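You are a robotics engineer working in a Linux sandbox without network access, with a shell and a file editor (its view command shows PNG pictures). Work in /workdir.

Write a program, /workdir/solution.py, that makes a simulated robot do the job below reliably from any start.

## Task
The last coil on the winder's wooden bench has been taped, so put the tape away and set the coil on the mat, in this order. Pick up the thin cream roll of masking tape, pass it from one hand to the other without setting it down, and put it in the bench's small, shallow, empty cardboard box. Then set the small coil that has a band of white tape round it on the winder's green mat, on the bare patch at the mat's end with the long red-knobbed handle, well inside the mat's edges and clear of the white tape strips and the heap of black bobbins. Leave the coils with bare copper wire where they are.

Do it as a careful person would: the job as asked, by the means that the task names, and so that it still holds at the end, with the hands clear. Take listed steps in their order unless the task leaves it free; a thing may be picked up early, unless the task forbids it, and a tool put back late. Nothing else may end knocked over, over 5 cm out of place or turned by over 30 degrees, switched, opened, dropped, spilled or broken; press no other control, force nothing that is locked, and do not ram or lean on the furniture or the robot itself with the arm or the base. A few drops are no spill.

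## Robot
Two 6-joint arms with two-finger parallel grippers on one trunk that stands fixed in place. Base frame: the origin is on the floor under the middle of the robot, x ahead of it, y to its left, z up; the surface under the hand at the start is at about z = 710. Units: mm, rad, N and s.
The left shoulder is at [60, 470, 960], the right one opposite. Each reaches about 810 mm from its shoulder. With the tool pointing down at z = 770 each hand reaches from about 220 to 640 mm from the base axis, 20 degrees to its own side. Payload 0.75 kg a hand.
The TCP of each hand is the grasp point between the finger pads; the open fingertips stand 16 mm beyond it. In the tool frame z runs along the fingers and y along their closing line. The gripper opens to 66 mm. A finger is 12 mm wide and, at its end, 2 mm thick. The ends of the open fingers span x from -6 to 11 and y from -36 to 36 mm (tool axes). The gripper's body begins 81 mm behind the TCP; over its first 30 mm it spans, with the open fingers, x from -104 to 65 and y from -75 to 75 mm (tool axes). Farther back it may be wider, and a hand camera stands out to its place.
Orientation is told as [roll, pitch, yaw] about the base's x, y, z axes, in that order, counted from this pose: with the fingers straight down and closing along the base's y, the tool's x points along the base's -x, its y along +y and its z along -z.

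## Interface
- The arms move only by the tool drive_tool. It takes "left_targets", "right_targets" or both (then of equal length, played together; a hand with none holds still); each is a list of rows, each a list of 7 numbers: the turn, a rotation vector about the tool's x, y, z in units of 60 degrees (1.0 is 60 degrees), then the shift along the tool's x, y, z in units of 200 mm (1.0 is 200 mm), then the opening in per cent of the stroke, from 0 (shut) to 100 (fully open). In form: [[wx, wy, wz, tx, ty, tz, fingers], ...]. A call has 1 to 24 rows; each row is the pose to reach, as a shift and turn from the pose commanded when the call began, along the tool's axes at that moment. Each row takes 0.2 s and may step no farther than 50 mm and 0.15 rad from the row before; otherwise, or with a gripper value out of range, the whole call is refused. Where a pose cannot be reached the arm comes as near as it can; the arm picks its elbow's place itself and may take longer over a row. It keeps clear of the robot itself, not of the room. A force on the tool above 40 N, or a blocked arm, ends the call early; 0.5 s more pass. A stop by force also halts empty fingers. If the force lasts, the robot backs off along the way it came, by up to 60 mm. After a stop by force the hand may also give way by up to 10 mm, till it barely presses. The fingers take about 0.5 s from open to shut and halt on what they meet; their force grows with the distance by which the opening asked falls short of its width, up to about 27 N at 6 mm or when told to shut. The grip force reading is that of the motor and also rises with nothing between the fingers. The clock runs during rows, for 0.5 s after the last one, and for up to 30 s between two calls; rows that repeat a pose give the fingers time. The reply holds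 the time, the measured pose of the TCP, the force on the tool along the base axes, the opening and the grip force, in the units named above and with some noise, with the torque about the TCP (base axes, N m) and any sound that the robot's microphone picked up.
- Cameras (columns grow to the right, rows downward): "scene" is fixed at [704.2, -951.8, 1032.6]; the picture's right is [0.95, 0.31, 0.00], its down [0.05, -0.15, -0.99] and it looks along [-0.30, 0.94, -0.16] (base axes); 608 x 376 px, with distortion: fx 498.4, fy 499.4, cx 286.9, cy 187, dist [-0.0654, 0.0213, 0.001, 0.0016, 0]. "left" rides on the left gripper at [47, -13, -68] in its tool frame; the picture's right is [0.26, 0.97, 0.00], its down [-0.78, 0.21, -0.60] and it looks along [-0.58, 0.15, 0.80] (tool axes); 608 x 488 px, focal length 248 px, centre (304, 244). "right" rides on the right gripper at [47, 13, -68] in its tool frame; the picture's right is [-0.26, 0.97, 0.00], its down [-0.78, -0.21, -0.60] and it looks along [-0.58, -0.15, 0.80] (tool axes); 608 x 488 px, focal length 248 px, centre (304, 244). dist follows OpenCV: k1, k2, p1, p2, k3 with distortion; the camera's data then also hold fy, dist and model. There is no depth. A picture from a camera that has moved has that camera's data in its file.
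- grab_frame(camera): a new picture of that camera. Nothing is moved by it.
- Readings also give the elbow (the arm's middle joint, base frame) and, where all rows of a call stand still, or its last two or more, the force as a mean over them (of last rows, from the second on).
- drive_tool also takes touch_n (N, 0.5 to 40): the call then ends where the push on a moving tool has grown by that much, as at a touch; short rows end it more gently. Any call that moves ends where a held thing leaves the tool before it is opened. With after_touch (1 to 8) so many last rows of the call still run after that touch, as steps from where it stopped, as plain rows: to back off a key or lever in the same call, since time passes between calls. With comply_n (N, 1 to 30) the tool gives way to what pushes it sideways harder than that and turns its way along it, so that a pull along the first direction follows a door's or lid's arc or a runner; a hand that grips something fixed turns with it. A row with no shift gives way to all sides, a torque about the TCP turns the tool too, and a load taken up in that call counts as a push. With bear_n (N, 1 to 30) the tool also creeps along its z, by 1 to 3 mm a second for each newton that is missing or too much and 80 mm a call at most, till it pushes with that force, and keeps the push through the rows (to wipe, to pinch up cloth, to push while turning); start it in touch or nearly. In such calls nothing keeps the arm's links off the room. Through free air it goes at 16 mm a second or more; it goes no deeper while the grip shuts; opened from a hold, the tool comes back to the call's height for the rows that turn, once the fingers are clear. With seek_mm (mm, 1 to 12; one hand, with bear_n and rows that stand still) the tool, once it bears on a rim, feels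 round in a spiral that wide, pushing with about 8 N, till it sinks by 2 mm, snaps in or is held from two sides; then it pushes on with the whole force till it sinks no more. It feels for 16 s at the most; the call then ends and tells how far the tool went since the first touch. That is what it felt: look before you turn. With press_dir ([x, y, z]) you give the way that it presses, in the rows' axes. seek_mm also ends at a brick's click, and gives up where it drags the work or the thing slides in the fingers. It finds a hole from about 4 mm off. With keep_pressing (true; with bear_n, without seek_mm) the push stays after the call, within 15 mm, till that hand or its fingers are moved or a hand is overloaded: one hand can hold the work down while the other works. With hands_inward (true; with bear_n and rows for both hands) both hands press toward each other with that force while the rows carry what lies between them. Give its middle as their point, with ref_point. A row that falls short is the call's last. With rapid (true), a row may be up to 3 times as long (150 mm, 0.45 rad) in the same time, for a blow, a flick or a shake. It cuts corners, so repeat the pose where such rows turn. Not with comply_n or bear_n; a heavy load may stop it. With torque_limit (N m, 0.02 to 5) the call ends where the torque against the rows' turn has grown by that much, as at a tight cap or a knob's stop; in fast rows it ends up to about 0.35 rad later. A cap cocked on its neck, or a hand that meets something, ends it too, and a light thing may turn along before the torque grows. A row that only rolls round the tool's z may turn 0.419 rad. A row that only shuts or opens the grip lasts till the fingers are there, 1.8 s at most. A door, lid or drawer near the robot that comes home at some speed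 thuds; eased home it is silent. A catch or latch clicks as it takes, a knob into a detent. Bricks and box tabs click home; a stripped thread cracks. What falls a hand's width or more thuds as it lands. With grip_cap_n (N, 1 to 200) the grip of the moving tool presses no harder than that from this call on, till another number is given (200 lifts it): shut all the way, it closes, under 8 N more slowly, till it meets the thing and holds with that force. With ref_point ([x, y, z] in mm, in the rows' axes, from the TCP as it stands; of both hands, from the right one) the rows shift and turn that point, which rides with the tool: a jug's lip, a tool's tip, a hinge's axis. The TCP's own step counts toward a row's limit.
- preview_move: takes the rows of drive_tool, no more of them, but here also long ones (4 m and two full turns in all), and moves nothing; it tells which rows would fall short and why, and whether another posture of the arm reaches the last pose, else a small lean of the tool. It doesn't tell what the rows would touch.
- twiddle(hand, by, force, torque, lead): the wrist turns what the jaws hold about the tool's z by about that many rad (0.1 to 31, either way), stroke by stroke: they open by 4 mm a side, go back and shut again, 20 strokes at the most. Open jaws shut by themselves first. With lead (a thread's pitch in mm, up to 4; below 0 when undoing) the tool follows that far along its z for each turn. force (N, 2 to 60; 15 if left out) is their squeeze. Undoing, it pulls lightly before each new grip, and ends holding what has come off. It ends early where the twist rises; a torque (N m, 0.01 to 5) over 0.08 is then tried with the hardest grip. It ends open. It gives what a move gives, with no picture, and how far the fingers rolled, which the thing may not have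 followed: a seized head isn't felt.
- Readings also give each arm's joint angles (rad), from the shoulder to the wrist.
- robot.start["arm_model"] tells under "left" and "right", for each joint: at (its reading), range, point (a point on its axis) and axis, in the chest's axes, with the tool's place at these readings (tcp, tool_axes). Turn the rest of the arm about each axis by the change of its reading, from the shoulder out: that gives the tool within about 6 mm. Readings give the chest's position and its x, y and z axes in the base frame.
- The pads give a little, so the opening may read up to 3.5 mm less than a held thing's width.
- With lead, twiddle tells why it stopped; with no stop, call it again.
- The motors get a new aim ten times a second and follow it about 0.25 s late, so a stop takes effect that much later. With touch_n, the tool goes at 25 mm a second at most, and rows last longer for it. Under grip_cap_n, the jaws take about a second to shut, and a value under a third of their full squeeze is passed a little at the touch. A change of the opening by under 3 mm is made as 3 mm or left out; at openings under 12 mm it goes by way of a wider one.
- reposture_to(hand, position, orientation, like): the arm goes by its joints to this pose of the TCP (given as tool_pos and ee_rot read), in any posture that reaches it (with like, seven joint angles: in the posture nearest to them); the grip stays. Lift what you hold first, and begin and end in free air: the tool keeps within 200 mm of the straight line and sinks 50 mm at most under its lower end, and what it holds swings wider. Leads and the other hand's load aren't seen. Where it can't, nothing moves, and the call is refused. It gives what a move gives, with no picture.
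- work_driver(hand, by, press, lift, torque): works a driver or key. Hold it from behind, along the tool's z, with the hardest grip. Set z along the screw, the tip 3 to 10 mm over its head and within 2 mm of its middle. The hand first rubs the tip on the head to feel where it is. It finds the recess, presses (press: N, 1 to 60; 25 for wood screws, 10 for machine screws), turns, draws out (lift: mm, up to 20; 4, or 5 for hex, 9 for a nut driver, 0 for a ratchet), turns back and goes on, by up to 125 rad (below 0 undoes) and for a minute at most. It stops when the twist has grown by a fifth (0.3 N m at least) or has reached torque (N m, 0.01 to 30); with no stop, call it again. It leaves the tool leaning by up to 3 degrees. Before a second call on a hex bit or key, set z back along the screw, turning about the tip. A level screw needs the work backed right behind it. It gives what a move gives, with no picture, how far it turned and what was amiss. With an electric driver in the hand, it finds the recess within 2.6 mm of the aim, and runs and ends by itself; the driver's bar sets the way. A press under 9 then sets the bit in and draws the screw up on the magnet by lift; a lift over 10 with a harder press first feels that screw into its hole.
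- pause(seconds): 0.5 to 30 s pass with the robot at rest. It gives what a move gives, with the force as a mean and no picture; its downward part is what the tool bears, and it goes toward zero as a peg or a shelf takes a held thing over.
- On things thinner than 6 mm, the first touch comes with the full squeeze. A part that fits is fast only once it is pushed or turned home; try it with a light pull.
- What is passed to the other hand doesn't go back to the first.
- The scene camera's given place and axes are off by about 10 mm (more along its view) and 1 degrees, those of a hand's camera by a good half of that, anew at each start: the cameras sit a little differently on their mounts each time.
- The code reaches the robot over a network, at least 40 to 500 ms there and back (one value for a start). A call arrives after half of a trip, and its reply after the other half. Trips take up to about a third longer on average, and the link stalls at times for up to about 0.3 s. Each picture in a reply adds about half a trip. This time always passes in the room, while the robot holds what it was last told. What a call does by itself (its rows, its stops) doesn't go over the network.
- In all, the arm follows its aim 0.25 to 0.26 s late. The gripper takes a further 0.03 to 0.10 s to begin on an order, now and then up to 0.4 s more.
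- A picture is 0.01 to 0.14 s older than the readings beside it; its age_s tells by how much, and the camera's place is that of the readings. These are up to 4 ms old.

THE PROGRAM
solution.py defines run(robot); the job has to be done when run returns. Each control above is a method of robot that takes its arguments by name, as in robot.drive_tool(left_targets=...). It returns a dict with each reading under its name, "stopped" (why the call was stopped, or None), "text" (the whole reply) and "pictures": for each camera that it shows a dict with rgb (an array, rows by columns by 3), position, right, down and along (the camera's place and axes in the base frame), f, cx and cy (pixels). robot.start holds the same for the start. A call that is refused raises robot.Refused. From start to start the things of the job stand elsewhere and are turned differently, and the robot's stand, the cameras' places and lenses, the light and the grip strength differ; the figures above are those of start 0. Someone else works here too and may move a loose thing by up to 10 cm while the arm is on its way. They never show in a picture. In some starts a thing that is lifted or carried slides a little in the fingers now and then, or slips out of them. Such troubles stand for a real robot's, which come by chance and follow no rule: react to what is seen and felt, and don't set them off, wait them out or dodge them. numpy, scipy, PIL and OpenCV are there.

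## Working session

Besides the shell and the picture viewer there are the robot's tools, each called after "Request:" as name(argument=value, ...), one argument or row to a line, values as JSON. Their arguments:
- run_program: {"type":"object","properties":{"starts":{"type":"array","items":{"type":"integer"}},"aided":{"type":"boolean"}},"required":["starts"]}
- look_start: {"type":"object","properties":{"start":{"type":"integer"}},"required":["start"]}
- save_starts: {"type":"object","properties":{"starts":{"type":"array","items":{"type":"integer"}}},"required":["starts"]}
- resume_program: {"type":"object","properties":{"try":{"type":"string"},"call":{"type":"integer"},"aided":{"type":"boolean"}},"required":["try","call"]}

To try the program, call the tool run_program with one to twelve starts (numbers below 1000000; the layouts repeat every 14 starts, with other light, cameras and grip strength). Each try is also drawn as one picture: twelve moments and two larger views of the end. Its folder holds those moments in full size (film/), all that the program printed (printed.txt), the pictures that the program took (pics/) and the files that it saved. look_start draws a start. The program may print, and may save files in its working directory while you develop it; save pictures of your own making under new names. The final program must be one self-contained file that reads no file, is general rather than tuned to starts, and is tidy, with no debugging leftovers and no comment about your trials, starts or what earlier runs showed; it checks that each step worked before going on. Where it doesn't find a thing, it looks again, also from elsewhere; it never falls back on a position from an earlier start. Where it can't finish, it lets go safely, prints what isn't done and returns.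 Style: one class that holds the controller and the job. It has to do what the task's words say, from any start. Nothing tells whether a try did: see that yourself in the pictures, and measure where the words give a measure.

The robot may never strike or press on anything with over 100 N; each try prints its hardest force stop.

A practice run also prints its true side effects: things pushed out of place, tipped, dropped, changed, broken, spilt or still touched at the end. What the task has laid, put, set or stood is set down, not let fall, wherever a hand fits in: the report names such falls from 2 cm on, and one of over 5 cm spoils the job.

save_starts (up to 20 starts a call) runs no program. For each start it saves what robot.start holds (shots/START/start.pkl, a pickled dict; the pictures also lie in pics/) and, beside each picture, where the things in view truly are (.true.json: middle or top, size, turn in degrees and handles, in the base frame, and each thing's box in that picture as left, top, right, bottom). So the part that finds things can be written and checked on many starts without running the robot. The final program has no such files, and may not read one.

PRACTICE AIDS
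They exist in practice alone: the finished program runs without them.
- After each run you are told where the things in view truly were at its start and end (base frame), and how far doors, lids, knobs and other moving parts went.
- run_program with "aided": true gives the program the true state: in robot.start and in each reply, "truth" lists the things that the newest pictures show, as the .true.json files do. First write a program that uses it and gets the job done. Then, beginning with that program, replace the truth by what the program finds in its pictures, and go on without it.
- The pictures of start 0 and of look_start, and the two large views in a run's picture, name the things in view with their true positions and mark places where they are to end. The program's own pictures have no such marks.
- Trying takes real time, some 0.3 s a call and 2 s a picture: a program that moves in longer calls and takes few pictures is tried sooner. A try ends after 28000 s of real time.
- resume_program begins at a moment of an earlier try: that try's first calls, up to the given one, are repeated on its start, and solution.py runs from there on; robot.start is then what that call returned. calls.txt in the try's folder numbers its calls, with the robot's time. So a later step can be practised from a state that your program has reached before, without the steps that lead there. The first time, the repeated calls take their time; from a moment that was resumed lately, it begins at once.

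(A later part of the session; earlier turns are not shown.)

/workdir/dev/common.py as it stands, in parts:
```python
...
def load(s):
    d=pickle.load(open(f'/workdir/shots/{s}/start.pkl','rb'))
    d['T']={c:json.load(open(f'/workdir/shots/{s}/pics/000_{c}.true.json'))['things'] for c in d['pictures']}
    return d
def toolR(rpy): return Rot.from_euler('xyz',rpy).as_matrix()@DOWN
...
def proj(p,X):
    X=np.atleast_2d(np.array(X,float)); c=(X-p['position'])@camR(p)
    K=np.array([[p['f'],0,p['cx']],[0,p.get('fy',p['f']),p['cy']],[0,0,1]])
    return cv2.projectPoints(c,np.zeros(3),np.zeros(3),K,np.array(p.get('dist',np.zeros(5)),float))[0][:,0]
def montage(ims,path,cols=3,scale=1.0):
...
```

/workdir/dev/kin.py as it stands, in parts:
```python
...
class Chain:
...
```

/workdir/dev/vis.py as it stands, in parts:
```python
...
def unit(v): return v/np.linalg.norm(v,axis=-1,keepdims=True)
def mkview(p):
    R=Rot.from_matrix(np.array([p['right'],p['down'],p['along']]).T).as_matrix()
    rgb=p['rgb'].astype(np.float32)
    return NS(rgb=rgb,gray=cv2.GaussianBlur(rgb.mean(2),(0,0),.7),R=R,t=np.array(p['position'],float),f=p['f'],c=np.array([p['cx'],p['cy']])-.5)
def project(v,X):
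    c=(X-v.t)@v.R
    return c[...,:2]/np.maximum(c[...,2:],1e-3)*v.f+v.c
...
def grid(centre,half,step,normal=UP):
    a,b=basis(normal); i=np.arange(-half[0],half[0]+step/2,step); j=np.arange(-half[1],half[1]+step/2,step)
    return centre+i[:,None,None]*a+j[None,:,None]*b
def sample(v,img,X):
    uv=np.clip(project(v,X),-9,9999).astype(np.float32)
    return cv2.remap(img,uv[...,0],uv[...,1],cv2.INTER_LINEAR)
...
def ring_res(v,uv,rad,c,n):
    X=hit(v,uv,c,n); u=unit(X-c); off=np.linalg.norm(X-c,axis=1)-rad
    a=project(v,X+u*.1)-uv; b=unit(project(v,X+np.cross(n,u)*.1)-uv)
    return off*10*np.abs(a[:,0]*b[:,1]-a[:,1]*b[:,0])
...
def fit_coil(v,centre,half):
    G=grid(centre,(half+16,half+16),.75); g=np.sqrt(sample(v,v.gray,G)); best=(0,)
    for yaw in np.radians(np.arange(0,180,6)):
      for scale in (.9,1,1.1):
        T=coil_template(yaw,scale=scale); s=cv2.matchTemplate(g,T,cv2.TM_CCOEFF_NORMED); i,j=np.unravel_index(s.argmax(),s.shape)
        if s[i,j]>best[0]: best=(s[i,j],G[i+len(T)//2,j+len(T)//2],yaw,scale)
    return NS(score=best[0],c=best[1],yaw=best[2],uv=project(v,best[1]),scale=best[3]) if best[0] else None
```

```bash
cd /workdir && cat > dev/cal2.py <<'E'
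import sys; sys.path.insert(0,'dev')
from common import *; from kin import *; from vis import *
import copy
np.set_printoptions(precision=1)
D=pickle.load(open('dev/cal.pkl','rb'))
for (run,h),(V,T,mR,mt) in D.items():
    S,L=pickle.load(open(f'runs/{run}/log.pkl','rb')); C=Chain(S['arm_model'][h])
    ring=np.array(T['started masking tape roll']['centre'])+[0,0,4]
    for i,v in enumerate(V): v.dir=np.tanh((v.q-V[i-1].q)/.02)*(i>0); v.fk=C.fk(v.q)
    def tool(v,x):
        dq=x[:6]+x[12:18]*v.tau+x[18:24]*np.tanh(v.tau/.05)+x[24:30]*v.dir
        p,R=C.fk(v.q+dq); return v.tt+p-v.fk[0]+x[32:35],R@v.fk[1].T@v.tR
    def res(x,sig):
        o=[]
        for v in V:
            p,R=tool(v,x); w=NS(R=R@Rot.from_rotvec(x[9:12]).as_matrix()@mR,t=p+R@(mt+x[6:9]),f=v.f*(1+x[35]),c=v.c)
            if v.ring: o.append(ring_res(w,v.ring.uv[::3],(v.ring.rad+np.where(v.ring.rad>40,x[30],x[31]))[::3],ring,UP)*.5)
            for X,uv in v.coils: o.append(project(w,X)-uv)
        return np.r_[np.concatenate(o),x/sig*.5]
    base=np.r_[[.05]*6,[5]*3,[.01]*3,[1e-7]*18,1,1,[1e-4]*3,1e-7]
    print(run,h)
    for name,ch in [('off',{}),('+comp',{(12,18):.03}),('+gsign',{(12,18):.03,(18,24):.03}),('+dir',{(12,18):.03,(18,30):.03}),('+f,shift',{(12,18):.03,(18,30):.03,(32,35):10,(35,36):.03})]:
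        sig=base.copy()
        for (a,b),s in ch.items(): sig[a:b]=s
        r=least_squares(lambda y:res(y*sig,sig),np.zeros(36),loss='soft_l1',max_nfev=30); x=r.x*sig
        e=r.fun[:-36]
        print('  %-8s rms %.2f'%(name,2*np.median(abs(e))*1.48),'off',np.degrees(x[:6]),'cam',x[6:9],np.degrees(x[9:12]),end=' ')
        if name in('+f,shift','+gsign'): print('\n      comp',np.degrees(x[12:18]),'gs',np.degrees(x[18:24]),'dir',np.degrees(x[24:30]),x[30:35],round(x[35],3),end='')
        print()
    E=np.array([tool(v,x)[0]-v.tt for v in V]); print('   tcp err',E.mean(0),E.std(0))
E
time python3 dev/cal2.py
```

```text
005_start5 right
  off      rms 0.52 off [-0.4  0.  -0.3  2.4 -1.  -0.1] cam [-1.1  6.1  2.2] [-0.  -1.1 -0.1] 
  +comp    rms 0.37 off [-0.3 -0.4  0.3  2.3 -1.4  0.1] cam [-3.3  6.8  0.1] [ 0.1 -0.6 -0.2] 
  +gsign   rms 0.33 off [-0.3 -0.3  0.2  2.2 -1.3  0.1] cam [-3.   6.8  1.1] [ 0.1 -0.7 -0.2] 
      comp [-0.   0.  -0.1 -1.7 -0.4  0. ] gs [ 0.  -0.1  0.1  0.2  0.   0. ] dir [ 0.  0. -0.  0.  0.  0.] [-0.1 -0.2 -0.  -0.   0. ] 0.0
  +dir     rms 0.26 off [-0.4 -0.3  0.5  2.2 -1.4  0. ] cam [-3.6  7.2 -0.2] [ 0.1 -0.5 -0.1] 
  +f,shift rms 0.21 off [-0.7 -0.2  0.1  2.  -1.8  0. ] cam [-4.2  5.7  2.4] [-0.2 -0.3 -0.1] 
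      comp [-0.   0.  -0.   0.  -0.1  0. ] gs [-0.  -0.1  0.   0.   0.  -0. ] dir [ 0.  -0.  -0.  -0.  -0.   0.2] [ 0.  -0.1 -5.9 -0.1  2.6] 0.003
   tcp err [-1.6  4.6  3.6] [1.  0.9 1.6]
005_start5 left
  off      rms 0.28 off [-0.6  0.1 -0.1  0.3  1.4  0.2] cam [ 5.7  1.7 -3.4] [-0.1 -0.8 -0.1] 
  +comp    rms 0.26 off [-0.6  0.3 -0.   0.3  1.5  0.2] cam [ 6.1  1.4 -1.9] [-0.2 -0.9 -0.1] 
  +gsign   rms 0.25 off [-0.6  0.2 -0.   0.3  1.5  0.2] cam [ 6.   1.5 -1.9] [-0.2 -0.9 -0.1] 
      comp [-0.  -0.  -0.1  0.1  0.3  0. ] gs [ 0.   0.1 -0.   0.   0.  -0. ] dir [ 0.  0. -0. -0. -0.  0.] [ 0.2 -0.1  0.  -0.   0. ] -0.0
  +dir     rms 0.24 off [-0.6  0.3 -0.   0.3  1.6  0.2] cam [ 6.1  1.5 -2.1] [-0.2 -0.9 -0. ] 
  +f,shift rms 0.24 off [-0.2  0.4  0.1  0.3  1.6  0.3] cam [ 6.1  1.4 -2.2] [-0.3 -1.  -0. ] 
      comp [-0.  -0.  -0.1 -0.1  0.2 -0. ] gs [-0.   0.1  0.   0.   0.  -0. ] dir [ 0.   0.  -0.   0.  -0.   0.1] [ 0.1 -0.1  4.7  0.8  1.5] -0.001
   tcp err [ 2.7  5.3 -0.4] [0.4 0.4 0.5]
005_start10 right
  off      rms 0.35 off [-0.4 -0.3  0.4  1.6 -1.   0. ] cam [-0.7 -4.8  1.2] [-0.1 -0.6  0. ] 
  +comp    rms 0.22 off [-0.4 -0.5  0.5  1.6 -1.1 -0. ] cam [-1.7 -4.5  0.3] [-0.2 -0.3  0. ] 
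  +gsign   rms 0.22 off [-0.4 -0.4  0.4  1.6 -1.1 -0. ] cam [-1.8 -4.6  0.3] [-0.2 -0.3  0. ] 
      comp [-0.   0.  -0.   0.8 -0.3 -0. ] gs [-0.  -0.1  0.1 -0.1 -0.   0. ] dir [-0.  0.  0. -0. -0.  0.] [-0.  -0.3 -0.  -0.   0. ] 0.0
  +dir     rms 0.23 off [-0.4 -0.5  0.5  1.6 -1.1  0. ] cam [-2.  -4.6  1.2] [-0.1 -0.3  0. ] 
  +f,shift rms 0.22 off [-0.4 -0.3  0.3  1.5 -1.1 -0. ] cam [-1.4 -4.4  1.9] [-0.2 -0.3  0. ] 
      comp [ 0.   0.   0.   0.9  0.1 -0. ] gs [ 0.  -0.1  0.1 -0.   0.  -0. ] dir [-0.  0.  0. -0. -0. -0.] [-0.  -0.3 -0.8 -0.4  2.1] 0.004
   tcp err [-0.4  1.5  2.2] [0.6 0.8 0.8]
005_start10 left
  off      rms 0.87 off [-0.4 -1.1  1.4  2.3 -1.9  3.8] cam [ 8.5 -2.6  4.4] [-0.6 -0.6 -0.2] 
  +comp    rms 1.06 off [-0.1 -4.8 -0.5  1.8 -3.9  3.7] cam [ 8.1 -1.   8. ] [-0.3 -0.6 -0.3] 
  +gsign   rms 1.00 off [-0.1 -3.6 -0.4  1.8 -3.9  3.7] cam [ 8.5 -1.5  8.5] [-0.4 -0.7 -0.3] 
      comp [ 0.   0.2  1.4  1.2 -1.   0. ] gs [ 0.  -1.2 -0.1 -0.1 -0.1  0. ] dir [ 0. -0.  0.  0.  0.  0.] [-0.1 -0.2 -0.  -0.  -0. ] 0.0
  +dir     rms 1.09 off [-0.3 -4.4  0.5  2.2 -4.5  3.4] cam [ 9.9 -1.5 12.5] [-0.1 -1.2 -0.4] 
  +f,shift rms 0.85 off [-1.1 -1.5  1.4  2.  -7.8  3.4] cam [10.2  0.8 51.6] [ 0.6 -0.7 -0.3] 
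      comp [ 0.   0.2  1.2  5.6  9.4 -0. ] gs [ 0.  -0.5  0.5  0.2 -0.5  0. ] dir [-0.  -0.2 -0.2 -0.   0.1 -0.3] [-0.2 -0.3 -8.5 -1.8 80.8] 0.023
   tcp err [-5.6  3.2 53.5] [2.9 4.7 2.3]
005_start24 right
  off      rms 0.33 off [-0.4 -0.3  0.5  1.5 -1.   0.9] cam [ 8.   0.7 -7.4] [ 0.1 -0.4  0. ] 
  +comp    rms 0.24 off [-0.4 -1.   1.1  1.5 -1.2  0.9] cam [ 6.5  0.9 -7.2] [ 0.1 -0.1  0. ] 
  +gsign   rms 0.23 off [-0.4 -0.8  0.8  1.5 -1.2  0.9] cam [ 6.5  0.9 -7.2] [ 0.1 -0.1  0. ] 
      comp [ 0.   0.1 -0.1  0.5  0.  -0. ] gs [-0.  -0.3  0.3 -0.   0.   0. ] dir [-0.  0.  0.  0.  0.  0.] [-0.1 -0.2 -0.  -0.  -0. ] 0.0
  +dir     rms 0.23 off [-0.4 -0.8  0.8  1.5 -1.2  0.9] cam [ 6.5  1.  -6.6] [ 0.1 -0.1  0.1] 
  +f,shift rms 0.21 off [-0.3 -0.3  0.5  1.5 -1.3  0.9] cam [ 6.3  0.7 -6.4] [ 0. -0.  0.] 
      comp [ 0.   0.  -0.1  0.   0.1  0. ] gs [-0.  -0.1  0.2  0.   0.   0. ] dir [-0.  0.  0. -0.  0.  0.] [ 0.  -0.1 -1.1 -2.2  1.5] -0.001
   tcp err [-0.9  0.5  2.1] [0.6 0.8 0.8]
005_start24 left
  off      rms 0.34 off [-0.2  0.3 -0.5  2.  -0.8  4.6] cam [-4.6  3.7  4.1] [-0.3 -0.1 -0.2] 
  +comp    rms 0.32 off [-0.2  0.3 -0.5  1.9 -0.8  4.6] cam [-4.6  3.7  3.3] [-0.3 -0.1 -0.2] 
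  +gsign   rms 0.30 off [-0.2  0.4 -0.5  1.9 -0.8  4.7] cam [-4.3  3.4  2.8] [-0.4 -0.1 -0.2] 
      comp [ 0.  -0.   0.   1.  -0.5  0. ] gs [-0.   0.1 -0.2 -0.1 -0.   0. ] dir [ 0. -0. -0. -0.  0. -0.] [-0.3 -0.5 -0.   0.  -0. ] 0.0
  +dir     rms 0.31 off [-0.2  0.1 -0.4  2.  -1.   4.6] cam [-3.8  3.3  3.9] [-0.4 -0.2 -0.2] 
  +f,shift rms 0.23 off [-0.8  0.  -0.5  1.9 -0.8  4.5] cam [-4.7  4.4  3.5] [-0.1  0.1 -0.2] 
      comp [ 0.  -0.  -0.   0.3 -0.2  0. ] gs [ 0.   0.  -0.2 -0.1 -0.  -0. ] dir [-0.  0.  0. -0.  0.  0.] [-0.1 -0.3 -7.9  0.6 -5.5] 0.003
   tcp err [-3.  -4.2  0.8] [1.2 0.5 0.9]
real	1m6.321s
user	1m29.112s
sys	0m1.055s
```

```bash
cd /workdir && cat > dev/tips.py <<'E'
import sys; sys.path.insert(0,'dev')
from common import *; from kin import *; from vis import *
np.set_printoptions(precision=1)
def corners(gray,guess,h,side):
    # returns far-upper, A, B, far-lower
    x0,y0=int(guess[0])-70,int(guess[1])-60
    g=gray[y0:y0+140,x0:x0+140]; g=cv2.resize(g,None,fx=4,fy=4,interpolation=cv2.INTER_CUBIC)
    th=(np.percentile(g,8)+np.percentile(g,70))/2
    cs=cv2.findContours((g<th).astype(np.uint8),cv2.RETR_EXTERNAL,cv2.CHAIN_APPROX_NONE)[0]
    c=max(cs,key=cv2.contourArea); P=cv2.approxPolyDP(c,5,True)[:,0]; c=c[:,0].astype(float)
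    inner=[i for i in range(len(P)) if 4<P[i,0]<555 and 4<P[i,1]<555]
    if not inner: return None
    a=min(inner,key=lambda i:P[i,1]+side*P[i,0]*.8); d=-1 if side<0 else 1
    Q=np.array([P[(a+d*k)%len(P)] for k in(-1,0,1,2)],float); Ls=[]
    if not 50<np.linalg.norm(Q[1]-Q[2])<110: return None
    for i in range(3):
        u=unit(Q[i+1]-Q[i]); n=np.linalg.norm(Q[i+1]-Q[i]); s=(c-Q[i])@u; o=abs((c-Q[i])@[-u[1],u[0]])
        m=c[(s>12)&(s<n-12)&(o<6)]
        if len(m)<20: return None
        l=cv2.fitLine(m.astype(np.float32),cv2.DIST_L2,0,.01,.01).ravel(); Ls.append((l[2:],l[:2]*np.sign(l[:2]@u)))
    X=lambda a,b:a[0]+a[1]*np.linalg.solve(np.c_[a[1],-b[1]],b[0]-a[0])[0]
    A,B=X(Ls[0],Ls[1]),X(Ls[1],Ls[2])
    return (np.array([A-Ls[0][1]*160,A,B,B+Ls[2][1]*160])+.5)/4-.5+[x0,y0]
O=[]
D=pickle.load(open('dev/cal.pkl','rb'))
for s in range(28):
    d=load(s)
    for h in('left','right'):
        v=mkview(d['pictures'][h]); R0=toolR(d[h+'_ee_rot']); v.R=R0.T@v.R; v.t=R0.T@(v.t-d[h+'_tool_pos'])
        cs=[corners(v.gray,project(v,np.array([3,33*k,16.])),h,k) for k in(-1,1)]
        if all(c is not None for c in cs): O.append((s,h,v,cs))
print(len(O))
def res(x):
    o=[]
    A=np.array([x[0],33+x[1],16+x[2]]);B=np.array([x[3],33+x[4],16+x[5]]);A2=A+[x[6],x[7],-15];B2=B+[x[8],x[9],-15]
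    for i,(s,h,v,cs) in enumerate(O):
        y=x[10+6*i:16+6*i]; w=NS(R=Rot.from_rotvec(y[3:]/100).as_matrix()@v.R,t=v.t+y[:3],f=v.f,c=v.c)
        for k,c in zip((-1,1),cs):
            p=project(w,np.array([A2,A,B,B2])*[1,k,1]); cr=lambda a,b:a[0]*b[1]-a[1]*b[0]
            o+=[*(p[1:3]-c[1:3]).ravel(),cr(unit(p[0]-p[1]),c[0]-c[1]),cr(unit(p[3]-p[2]),c[3]-c[2])]
        o+=list(y/[5,5,5,.7,.7,.7]*.5)
    return np.r_[o,x[4]*5,(x[2]+x[5])*5]
r=least_squares(res,np.r_[6,0,0,-1,0,0,4,4,-4,0,np.zeros(6*len(O))],loss='soft_l1',max_nfev=15)
print(r.x[:10],np.median(abs(r.fun))); Y=r.x[10:].reshape(-1,6); print(Y.mean(0),Y.std(0),abs(Y).max(0))
for (s,h,v,cs),y,e in zip(O,Y,r.fun[:-2].reshape(len(O),-1)):
    if s in(5,10,24): print(s,h,y,e[:12])
E
time python3 dev/tips.py
```

```text
2
[ 7.9 -2.1 -2.7 -4.6 -0.1  2.7  3.3  6.5 -1.   0.5] 0.9539708289045271
[ 0.7 -3.5 -8.8  3.8 -0.5 -7.8] [3.8 0.7 0.9 3.6 1.1 8.3] [ 4.6  4.2  9.7  7.4  1.7 16. ]
real	0m4.793s
user	0m1.966s
sys	0m0.915s
```

```bash
cd /workdir && sed -i 's/d=-1 if side<0 else 1/d=1 if side<0 else -1/' dev/tips.py && time python3 dev/tips.py
```

```text
0
[ 6.  0.  0. -1.  0.  0.  4.  4. -4.  0.] 0.0/workdir/dev/tips.py:44: RuntimeWarning: Mean of empty slice.
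  print(r.x[:10],np.median(abs(r.fun))); Y=r.x[10:].reshape(-1,6); print(Y.mean(0),Y.std(0),abs(Y).max(0))
numpy/_core/_methods.py:136: RuntimeWarning: invalid value encountered in divide
  ret = um.true_divide(
numpy/_core/_methods.py:222: RuntimeWarning: Degrees of freedom <= 0 for slice
  ret = _var(a, axis=axis, dtype=dtype, out=out, ddof=ddof,
numpy/_core/_methods.py:180: RuntimeWarning: invalid value encountered in divide
  arrmean = um.true_divide(arrmean, div, out=arrmean,
numpy/_core/_methods.py:211: RuntimeWarning: invalid value encountered in divide
  ret = um.true_divide(
Traceback (most recent call last):
  File "/workdir/dev/tips.py", line 44, in <module>
    print(r.x[:10],np.median(abs(r.fun))); Y=r.x[10:].reshape(-1,6); print(Y.mean(0),Y.std(0),abs(Y).max(0))
                                                                                              ~~~~~~~~~~^^^
ValueError: zero-size array to reduction operation maximum which has no identity

real	0m2.420s
user	0m1.591s
sys	0m0.751s
```

```bash
cd /workdir && sed -i 's/d=1 if side<0 else -1/d=-1 if side<0 else 1/; s/if not 50<np.linalg.norm(Q\[1\]-Q\[2\])<110/if not 60<np.linalg.norm(Q[1]-Q[2])<160/; s/np.r_\[6,0,0,-1,0,0/np.r_[6,0,0,-6,0,0/' dev/tips.py && time python3 dev/tips.py
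```

```text
3
[ 8.1 -1.1 -1.2 -2.9 -0.1  1.2  3.7  5.8 -5.2  1.5] 0.4672665241449013
[-1.6 -3.4 -5.1  2.2 -0.5 -4.4] [6.9 0.2 6.9 3.2 1.1 6.5] [10.4  3.6 10.5  6.8  1.9 13.6]
real	0m2.581s
user	0m1.856s
sys	0m0.731s
```

```bash
cd /workdir && python3 -c "
import sys; sys.path.insert(0,'dev')
from common import *; from vis import *
ims=[]
for s in (1,2,3,4):
    d=load(s)
    for h in('left','right'):
        v=mkview(d['pictures'][h]); R0=toolR(d[h+'_ee_rot']); v.R=R0.T@v.R; v.t=R0.T@(v.t-d[h+'_tool_pos'])
        for k in(-1,1):
            u=project(v,np.array([3,33*k,16.])).astype(int); g=v.gray[u[1]-60:u[1]+80,u[0]-70:u[0]+70]
            th=(np.percentile(g,8)+np.percentile(g,70))/2
            c=max(cv2.findContours((g<th).astype(np.uint8),cv2.RETR_EXTERNAL,cv2.CHAIN_APPROX_NONE)[0],key=cv2.contourArea); P=cv2.approxPolyDP(c,1.5,True)
            im=v.rgb[u[1]-60:u[1]+80,u[0]-70:u[0]+70].astype(np.uint8).copy(); cv2.polylines(im,[P],True,(255,0,0)); ims.append(im)
            if s==1: print(P[:,0].tolist())
montage(ims,'pics/a.png',8,1.2)
"
```

```text
[[73, 39], [0, 45], [0, 139], [36, 139], [73, 65], [75, 45]]
[[139, 69], [127, 68], [76, 42], [66, 61], [79, 125], [72, 129], [59, 128], [47, 118], [53, 116], [10, 112], [0, 107], [0, 139], [76, 139], [75, 133], [78, 131], [81, 133], [82, 139], [139, 139]]
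[[67, 60], [63, 60], [0, 100], [0, 139], [66, 139], [77, 84], [77, 77]]
[[139, 64], [77, 55], [77, 81], [87, 97], [94, 115], [78, 118], [78, 114], [63, 119], [50, 118], [45, 115], [39, 118], [36, 116], [33, 118], [22, 118], [14, 121], [13, 123], [17, 124], [9, 128], [14, 128], [8, 133], [3, 134], [11, 134], [10, 137], [0, 139], [139, 139]]
```

View /workdir/pics/a.png

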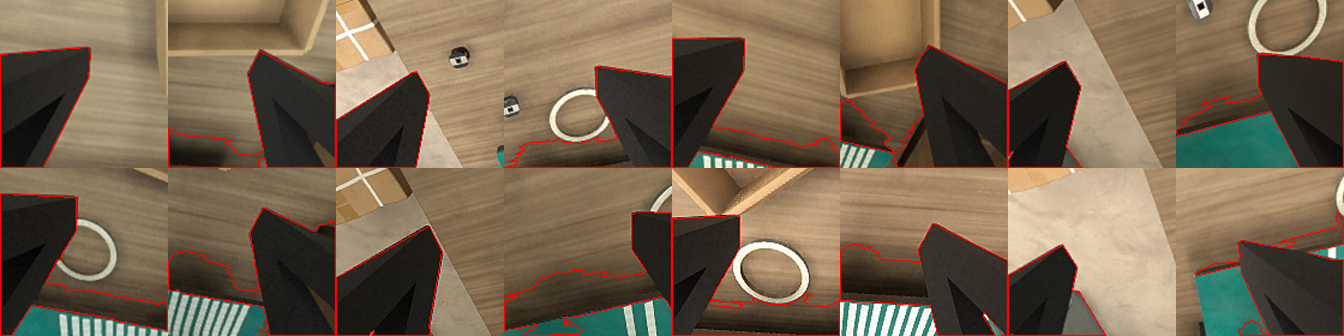

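```bash
cd /workdir && cat >> dev/vis.py <<'E'
def pick(img,uv):
    uv=np.clip(uv,-9,9999).astype(np.float32); sh=uv.shape[:-1]; uv=uv.reshape(-1,sh[-1],2)
    return cv2.remap(img,uv[...,0],uv[...,1],cv2.INTER_LINEAR).reshape(sh+img.shape[2:])
def snap(gray,uv,n,reach):
    s=np.arange(-reach-.5,reach+.51,.125); g=pick(gray,uv[:,None]+n[:,None]*s[:,None]); d=g[:,8:]-g[:,:-8]; k=d.argmax(1)
    top=(d-.7*d.max(1,keepdims=True)).clip(0)*(abs(np.arange(d.shape[1])-k[:,None])<12)+1e-9
    return uv+n*((top@s[4:-4])/top.sum(1))[:,None],d.max(1)*(k>0)*(k<d.shape[1]-1)*(g.min(1)>0)
def along(P,k):
    t=(np.arange(k)[:,None]+1)/(k+1)
    return np.concatenate([a+(b-a)*t for a,b in zip(P,P[1:])]),np.repeat(unit(np.diff(P,axis=0)),k,0)
def edge_image(v,X,D):
    uv=project(v,X); d=unit(project(v,X+.1*D)-uv); return uv,d[...,::-1]*[1,-1]
def find_tip(v,P,side):
    X,D=along(P,7); uv,n=edge_image(v,X,-D*side)
    sh=np.mgrid[-45:46,-45:46].reshape(2,-1).T[:,None]; lg=np.log(v.gray+15)
    ins=pick(lg,uv+sh-2*n); sc=(pick(lg,uv+sh+2*n)-ins).clip(-.4,.4).mean(1)-.2*ins.mean(1)
    u,st=snap(v.gray,uv+sh[sc.argmax()],n,3)
    return u,st>3
E
cat > dev/tips.py <<'E'
import sys; sys.path.insert(0,'dev')
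from common import *; from kin import *; from vis import *
from scipy.sparse import lil_matrix
np.set_printoptions(precision=1)
def model(x):
    A=np.array([x[0],33+x[1],16+x[2]]);B=np.array([x[3],33+x[4],16+x[5]]); return np.array([A+[x[6],x[7],-14],A,B,B+[x[8],x[9],-14]])
x0=np.array([8,0,0,-3,0,0,3.7,5,-5,0.])
O=[]
for s in range(28):
    d=load(s)
    for h in('left','right'):
        v=mkview(d['pictures'][h]); R0=toolR(d[h+'_ee_rot']); v.R=R0.T@v.R; v.t=R0.T@(v.t-d[h+'_tool_pos'])
        O.append((s,h,v,[find_tip(v,model(x0)*[1,k,1],k) for k in(-1,1)]))
def r1(x,y,v,cs):
    o=[]; w=NS(R=Rot.from_rotvec(y[3:]/100).as_matrix()@v.R,t=v.t+y[:3],f=v.f,c=v.c)
    for k,(u,ok) in zip((-1,1),cs):
        uv,n=edge_image(w,*along(model(x)*[1,k,1],7)); o.append(((u-uv)*n).sum(1)*ok)
    return np.r_[o[0],o[1],y/[5,5,5,.7,.7,.7]*.5]
def res(x): return np.r_[np.concatenate([r1(x,x[10+6*i:16+6*i],v,cs) for i,(s,h,v,cs) in enumerate(O)]),x[4]*15,(x[2]+x[5])*15,x[9]*15]
Sp=np.zeros((48*len(O)+3,10+6*len(O))); Sp[:,:10]=1
for i in range(len(O)): Sp[48*i:48*i+48,10+6*i:16+6*i]=1
r=least_squares(res,np.r_[x0,np.zeros(6*len(O))],loss='soft_l1',f_scale=.5,max_nfev=150,jac_sparsity=Sp)
print(model(r.x),np.median(abs(r.fun))); Y=r.x[10:].reshape(-1,6); print(Y.mean(0),Y.std(0),abs(Y).max(0)); print(Y[::2].mean(0),Y[1::2].mean(0))
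E=r.fun[:-3].reshape(len(O),-1); print(np.round(E.std(1),2).tolist(),[int(c[0][1].sum()+c[1][1].sum()) for *_,c in O])
for (s,h,v,cs),y,e in zip(O,Y,E):
    if s in(5,10,24): print(s,h,y)
E
time python3 dev/tips.py
```

```text
[[12.1 39.2  2.3]
 [ 9.3 33.3 16.3]
 [-0.8 33.  15.7]
 [-5.1 33.9  1.7]] 0.08875995318935659
[ 0.2  1.2 -0.1 -0.   0.   0.7] [4.7 4.7 5.8 0.5 0.4 3.9] [10.7 23.8 13.1  1.7  3.  28.3]
[0.4 1.9 0.8 0.2 0.1 1. ] [ 0.   0.4 -0.9 -0.3 -0.   0.4]
[1.27, 0.57, 0.15, 0.18, 0.12, 0.15, 0.19, 0.28, 0.33, 0.18, 0.16, 0.15, 0.19, 0.16, 0.68, 0.22, 1.58, 0.2, 0.17, 0.28, 0.17, 0.1, 0.16, 0.2, 0.23, 0.15, 0.22, 0.11, 0.16, 0.41, 0.21, 0.32, 0.32, 0.17, 0.22, 0.23, 0.16, 0.12, 0.54, 0.25, 0.14, 0.27, 0.39, 0.15, 0.21, 0.2, 3.41, 0.29, 0.22, 0.75, 0.22, 0.13, 0.16, 0.2, 0.93, 0.13] [38, 34, 42, 42, 42, 41, 42, 41, 41, 40, 39, 41, 40, 41, 42, 41, 38, 40, 41, 41, 41, 38, 42, 42, 39, 42, 41, 40, 40, 39, 42, 31, 34, 42, 42, 41, 38, 41, 41, 42, 42, 34, 38, 40, 42, 39, 26, 40, 41, 33, 42, 42, 42, 37, 41, 40]
5 left [ 5.6  2.  -3.6 -0.1 -0.3 -0. ]
5 right [-5.2  5.   0.3 -0.6 -0.1  0.3]
10 left [ 5.6  0.1  1.9  0.2  0.2 -0.4]
10 right [-2.2 -4.2  0.8 -0.  -0.1 -0.1]
24 left [-4.8  5.2  6.3  0.2  0.1 -1.4]
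24 right [ 6.7  0.6 -8.2 -0.6 -0.   0.8]
real	0m31.251s
user	0m30.165s
sys	0m1.079s
```

```bash
cd /workdir && cat > dev/cal3.py <<'E'
import sys; sys.path.insert(0,'dev')
from common import *; from kin import *; from vis import *
D=pickle.load(open('dev/cal.pkl','rb')); out={}
for (run,h),(V,T,mR,mt) in D.items():
    if run.endswith('10'): continue
    S,L=pickle.load(open(f'runs/{run}/log.pkl','rb')); C=Chain(S['arm_model'][h])
    ring=np.array(T['started masking tape roll']['centre'])+[0,0,4]
    for v in V: v.fk=C.fk(v.q)
    def cam(v,x):
        p,R=C.fk(v.q+x[:6]); p,R=v.tt+p-v.fk[0],R@v.fk[1].T@v.tR
        return NS(R=R@Rot.from_rotvec(x[9:12]).as_matrix()@mR,t=p+R@(mt+x[6:9]),f=v.f,c=v.c,rgb=v.rgb,gray=v.gray,width=v.width)
    sig=np.r_[[.05]*6,[5]*3,[.01]*3]
    def res(y):
        o=[]
        for v in V:
            w=cam(v,y*sig)
            if v.ring: o.append(ring_res(w,v.ring.uv[::3],v.ring.rad[::3],ring,UP)*.5)
            for X,uv in v.coils: o.append(project(w,X)-uv)
        return np.r_[np.concatenate(o),y*.5]
    x=least_squares(res,np.zeros(12),loss='soft_l1').x*sig
    out[run,h]=([cam(v,x) for v in V],T)
pickle.dump(out,open('dev/calv.pkl','wb'))
E
python3 dev/cal3.py; cat > dev/t.py <<'E'
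import sys; sys.path.insert(0,'dev')
from common import *; from kin import *; from vis import *
D=pickle.load(open('dev/calv.pkl','rb'))
V=D['005_start24','left'][0]+D['005_start24','right'][0]
def mosaic(V,c,half,step,tick,q=75):
    G=grid(np.array(c,float),half,step); S=np.array([sample(v,v.rgb,G) for v in V]); S[S.max(-1)<1]=np.nan
    im=np.nan_to_num(np.sort(np.nan_to_num(S),0)[-3]).astype(np.uint8).copy()
    for i in range(G.shape[0]):
        if abs(G[i,0,0]%tick)<1e-6: im[i,:12]=255; cv2.putText(im,'%d'%G[i,0,0],(12,i+4),0,.35,(255,255,0))
    for j in range(G.shape[1]):
        if abs(G[0,j,1]%tick)<1e-6: im[:12,j]=255; cv2.putText(im,'%d'%G[0,j,1],(j-12,22),0,.35,(255,255,0))
    return im
a=mosaic(V,[408,148,780],(110,110),.5,20); b=mosaic(V,[630,-170,800],(110,150),.5,20); c=mosaic(V,[330,-170,710],(220,250),1,50)
cv2.imwrite('pics/a.png',np.hstack([a,b,c])[...,::-1])
E
python3 dev/t.py
```

```text
(no output)
```

View /workdir/pics/a.png

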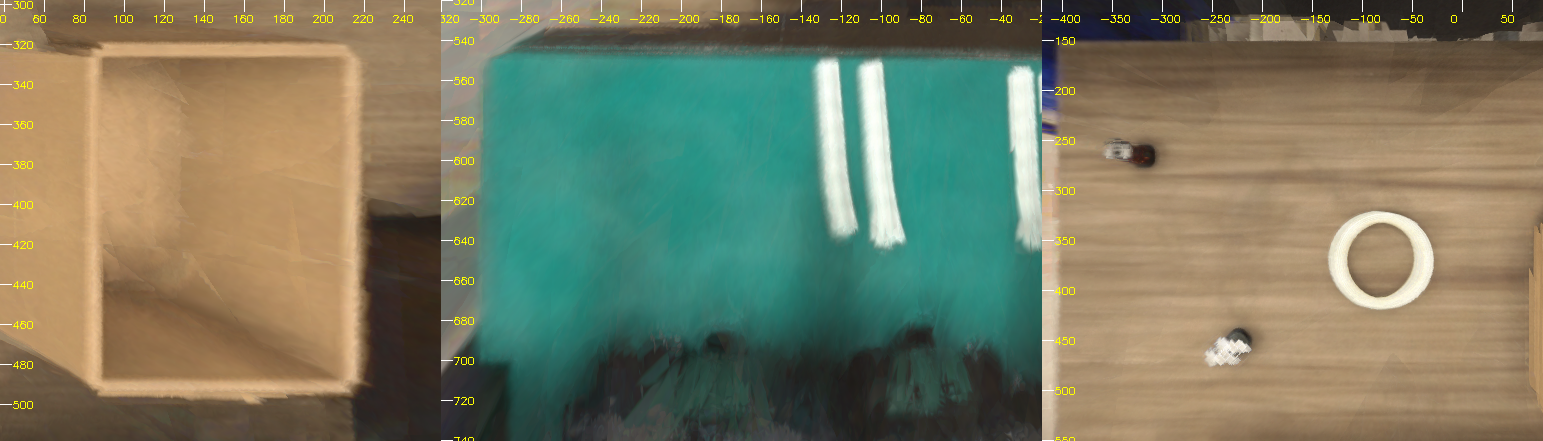

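```bash
cd /workdir && cat > dev/t.py <<'E'
import sys; sys.path.insert(0,'dev')
from common import *; from kin import *; from vis import *
import itertools
D=pickle.load(open('dev/calv.pkl','rb'))
for k,(V,T) in D.items():
    for n,t in T.items():
        if k[1]=='left' and k[0][-1]=='4' and 'size' in t and 'strip' not in n: print(n,t.get('centre'),t['size'],t['yaw'])
def wire(im,f,lo,hi,R=np.eye(3),t=0,col=(255,255,0)):
    C=np.array(list(itertools.product(*zip(lo,hi))),float)
    for i in range(8):
        for b in(1,2,4):
            if not i&b:
                P=f((C[i]+(C[i|b]-C[i])*np.linspace(0,1,30)[:,None])@R.T+t); P=P[(abs(P-[304,200])<[450,400]).all(1)]
                if len(P)>1: cv2.polylines(im,[(P*1.5).round().astype(np.int32)],False,col)
ims=[]
for s in (7,11,13,3):
    d=load(s); p=d['pictures']['scene']; im=cv2.resize(p['rgb'],None,fx=1.5,fy=1.5)
    T={t['name']:t for t in d['T']['scene']}; b=T['taped coil']['box']; off=np.array([b[0]+b[2],b[1]+b[3]])/2-proj(p,T['taped coil']['centre'])[0]
    f=lambda X:proj(p,X)+off
    m=np.array(T['green mat']['top'])-[55,95,800]
    wire(im,f,(-140,-620,773),(170,620,833))
    for lo,hi in[((-5,0,785),(250,600,800)),((86,56,920),(200,92,960)),((145,-45,710),(400,0,1010)),((110,-150,1020),(220,-30,1120))]: wire(im,f,lo,hi,t=m,col=(255,0,255))
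    for h,k in(('right',1),('left',-1)):
        for lo,hi in[((-30,-75,-111),(30,75,-81)),((-112,-25,-140),(-30,25,-90)),((30,k*13-18,-95),(68,k*13+18,-60)),((-35,-35,-215),(35,35,-111))]: wire(im,f,lo,hi,toolR(d[h+'_ee_rot']),np.array(d[h+'_tool_pos']),(0,255,0))
    ims.append(im)
montage(ims,'pics/a.png',2)
E
python3 dev/t.py
```

```text
started masking tape roll [368.0, -81.0, 714.0] [92.0, 92.0, 8.0] 112.0
empty packing box [408.0, 148.0, 745.0] [193.0, 162.0, 70.0] 180.0
taped coil [451.0, -224.0, 719.0] [26.0, 24.0, 19.0] 136.0
green mat None [160.0, 84.0] -90.0
loosely wound reject coil [266.0, -320.0, 719.0] [26.0, 24.0, 19.0] -90.0
brown scrap box [553.0, 456.0, 780.0] [211.0, 266.0, 140.0] -86.0
wound coil [648.0, 274.0, 937.0] [26.0, 24.0, 19.0] -90.0
```

View /workdir/pics/a.png

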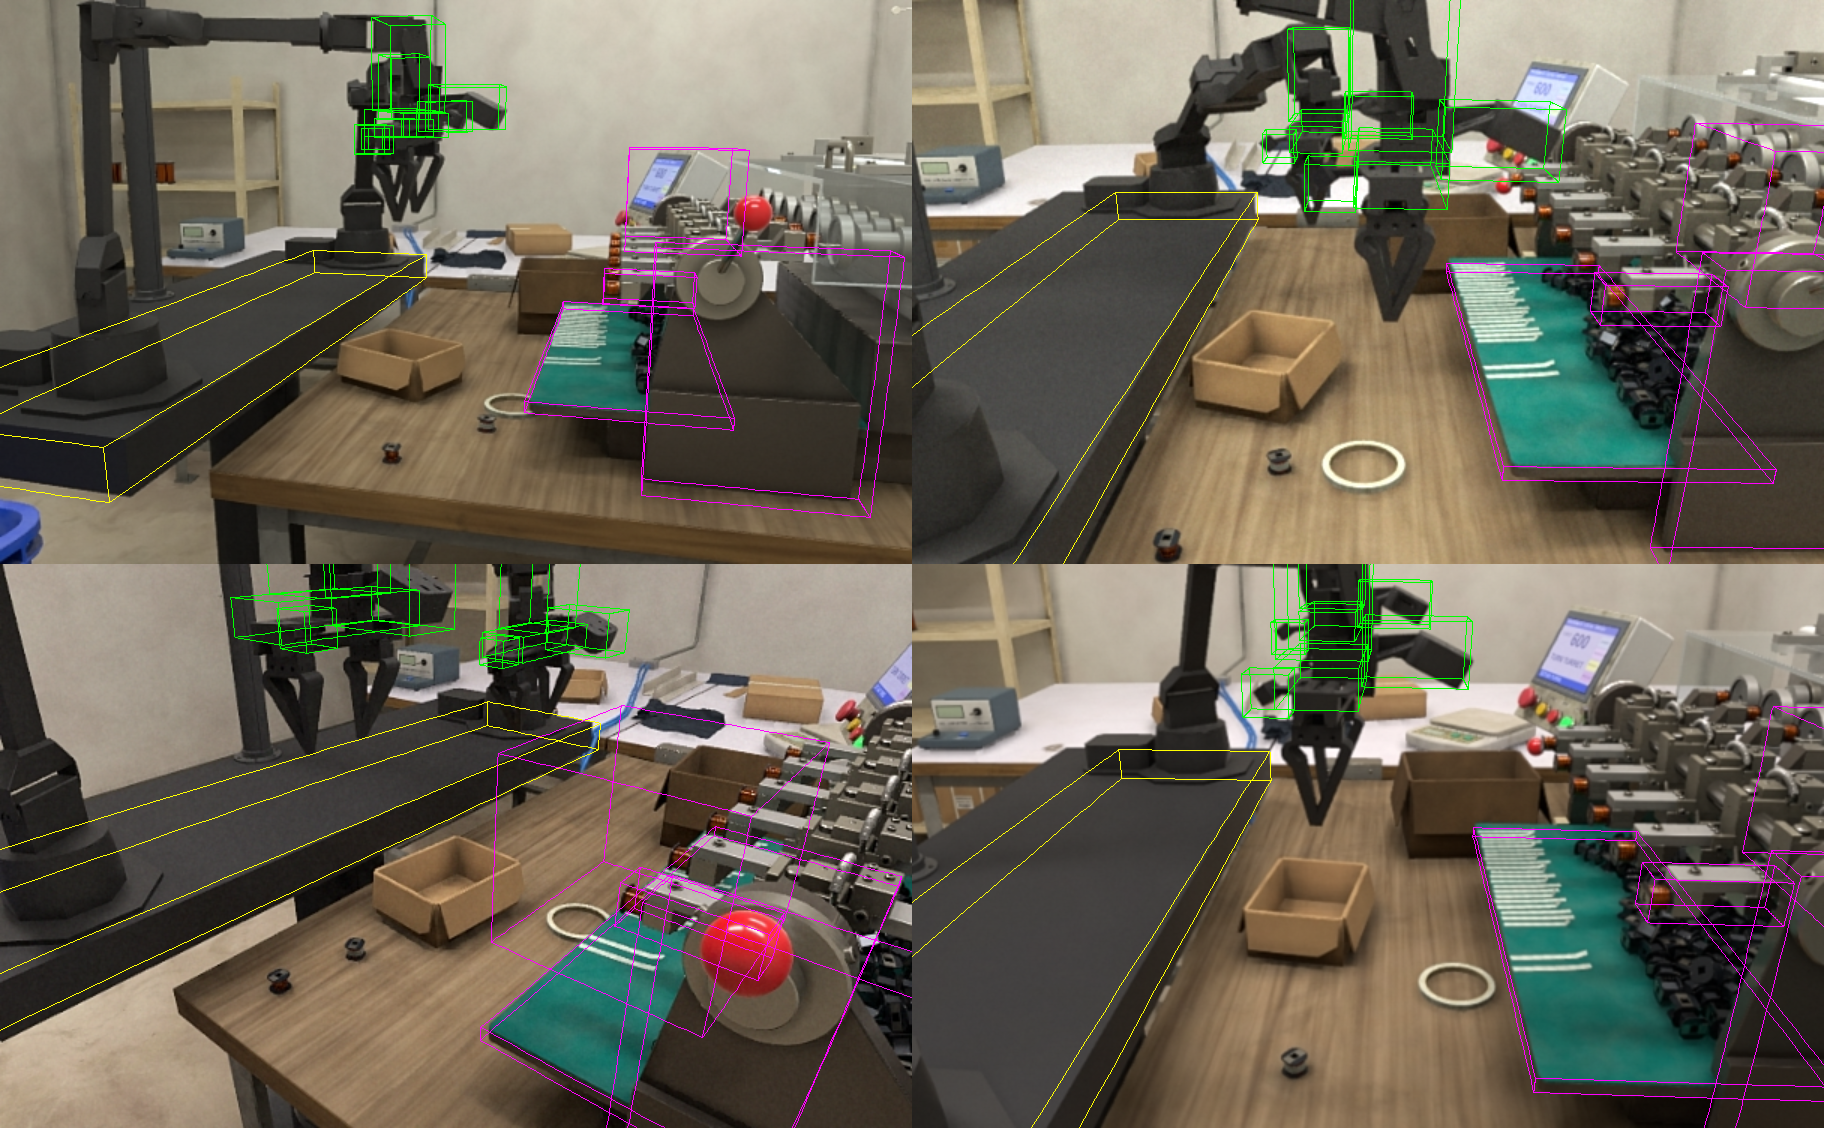

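```bash
cd /workdir && cat > dev/id2.py <<'E'
import sys; sys.path.insert(0,'dev')
from common import *; from kin import *; from vis import *
A=[]
for s in (0,1):
    M,L=pickle.load(open(f'runs/004_start{s}/log.pkl','rb')); last={}
    for n,(h,tag,p,R,r) in enumerate(L):
        C=Chain(M[h]); q=np.array(r[h+'_joint angles'])[[0,1,3,4,5,6]]
        qc=C.ik(p,R,q); pm,Rm,J,P,Ax=C.fk(q,True)
        com=[(P[1]+P[2])/2,P[2]+(P[4]-P[2])*.55,P[5]]; m=[.8,.9,.75]
        tau=np.array([sum(Ax[j]@np.cross(com[i]-P[j],[0,0,-9.8e-3*m[i]]) for i in range(3) if [1,2,4][i]>=j) for j in range(6)])
        if tag=='rand' and h in last:
            p0,R0=last[h]; q9=C.ik(p+(p0-p)*.15,Rot.from_rotvec(Rot.from_matrix(R0@R.T).as_rotvec()*.15).as_matrix()@R,q)
            A.append(np.r_[qc-q9,qc-q,tau,np.hypot(*(P[5]-P[1])[:2]),np.hypot(*(P[5]-P[2])[:2])])
        last[h]=(p,R)
A=np.array(A)
for j in range(6):
    for sg in(1,-1):
        m=sg*A[:,j]>.012; x=A[m,18 if j==1 else 19 if j==2 else 12+j]; y=A[m,6+j]*1e3
        c=np.polyfit(x,y,1) if j in(1,2,3,4) else np.array([0,y.mean()]); print(j,sg,m.sum(),np.round(c,4).tolist(),round(y.mean(),1),round(y.std(),1),round((y-np.polyval(c,x)).std(),1),x.min().round(2),x.max().round(2))
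D=pickle.load(open('dev/calv.pkl','rb')); V=D['005_start24','right'][0]
ims=[]
for v in V:
    c=np.array([451,-224,729.]); u=project(v,c)
    f=fit_coil(v,c,4)
    if f and f.score>.7:
        G=c+(grid(np.zeros(3),(20,20),.2))@rz(np.radians(136)).T; ims.append(sample(v,v.rgb,G).astype(np.uint8))
L=pickle.load(open('runs/003_start0/log.pkl','rb'))
m=np.mean(ims,0).astype(np.uint8); m[::25,::5]=255; m[::5,::25]=255
montage([m]+ims[:5],'pics/a.png',6)
E
python3 dev/id2.py
```

```text
0 1 54 [0.0, 3.7465] 3.7 2.6 2.6 0.0 0.0
0 -1 50 [0.0, -3.9204] -3.9 2.7 2.7 0.0 0.0
1 1 70 [-0.0167, 5.5985] -1.7 3.2 3.0 271.71 529.41
1 -1 44 [-0.0985, 0.2638] -36.2 5.2 3.2 300.01 429.19
2 1 52 [0.0093, -0.5352] 2.0 4.8 4.8 203.91 315.75
2 -1 64 [-0.0183, -9.9804] -15.0 5.7 5.7 234.4 316.07
3 1 36 [-19.3073, 3.5784] 4.7 3.6 3.4 -0.19 0.04
3 -1 42 [-26.5478, -3.0005] -4.4 4.8 4.6 -0.03 0.14
4 1 60 [-7.7187, 5.5443] 5.8 4.4 4.3 -0.25 0.24
4 -1 44 [-7.4151, -5.4779] -6.0 4.0 3.9 -0.23 0.25
5 1 62 [0.0, 6.5472] 6.5 5.3 5.3 0.0 0.0
5 -1 62 [0.0, -5.828] -5.8 3.6 3.6 0.0 0.0
```

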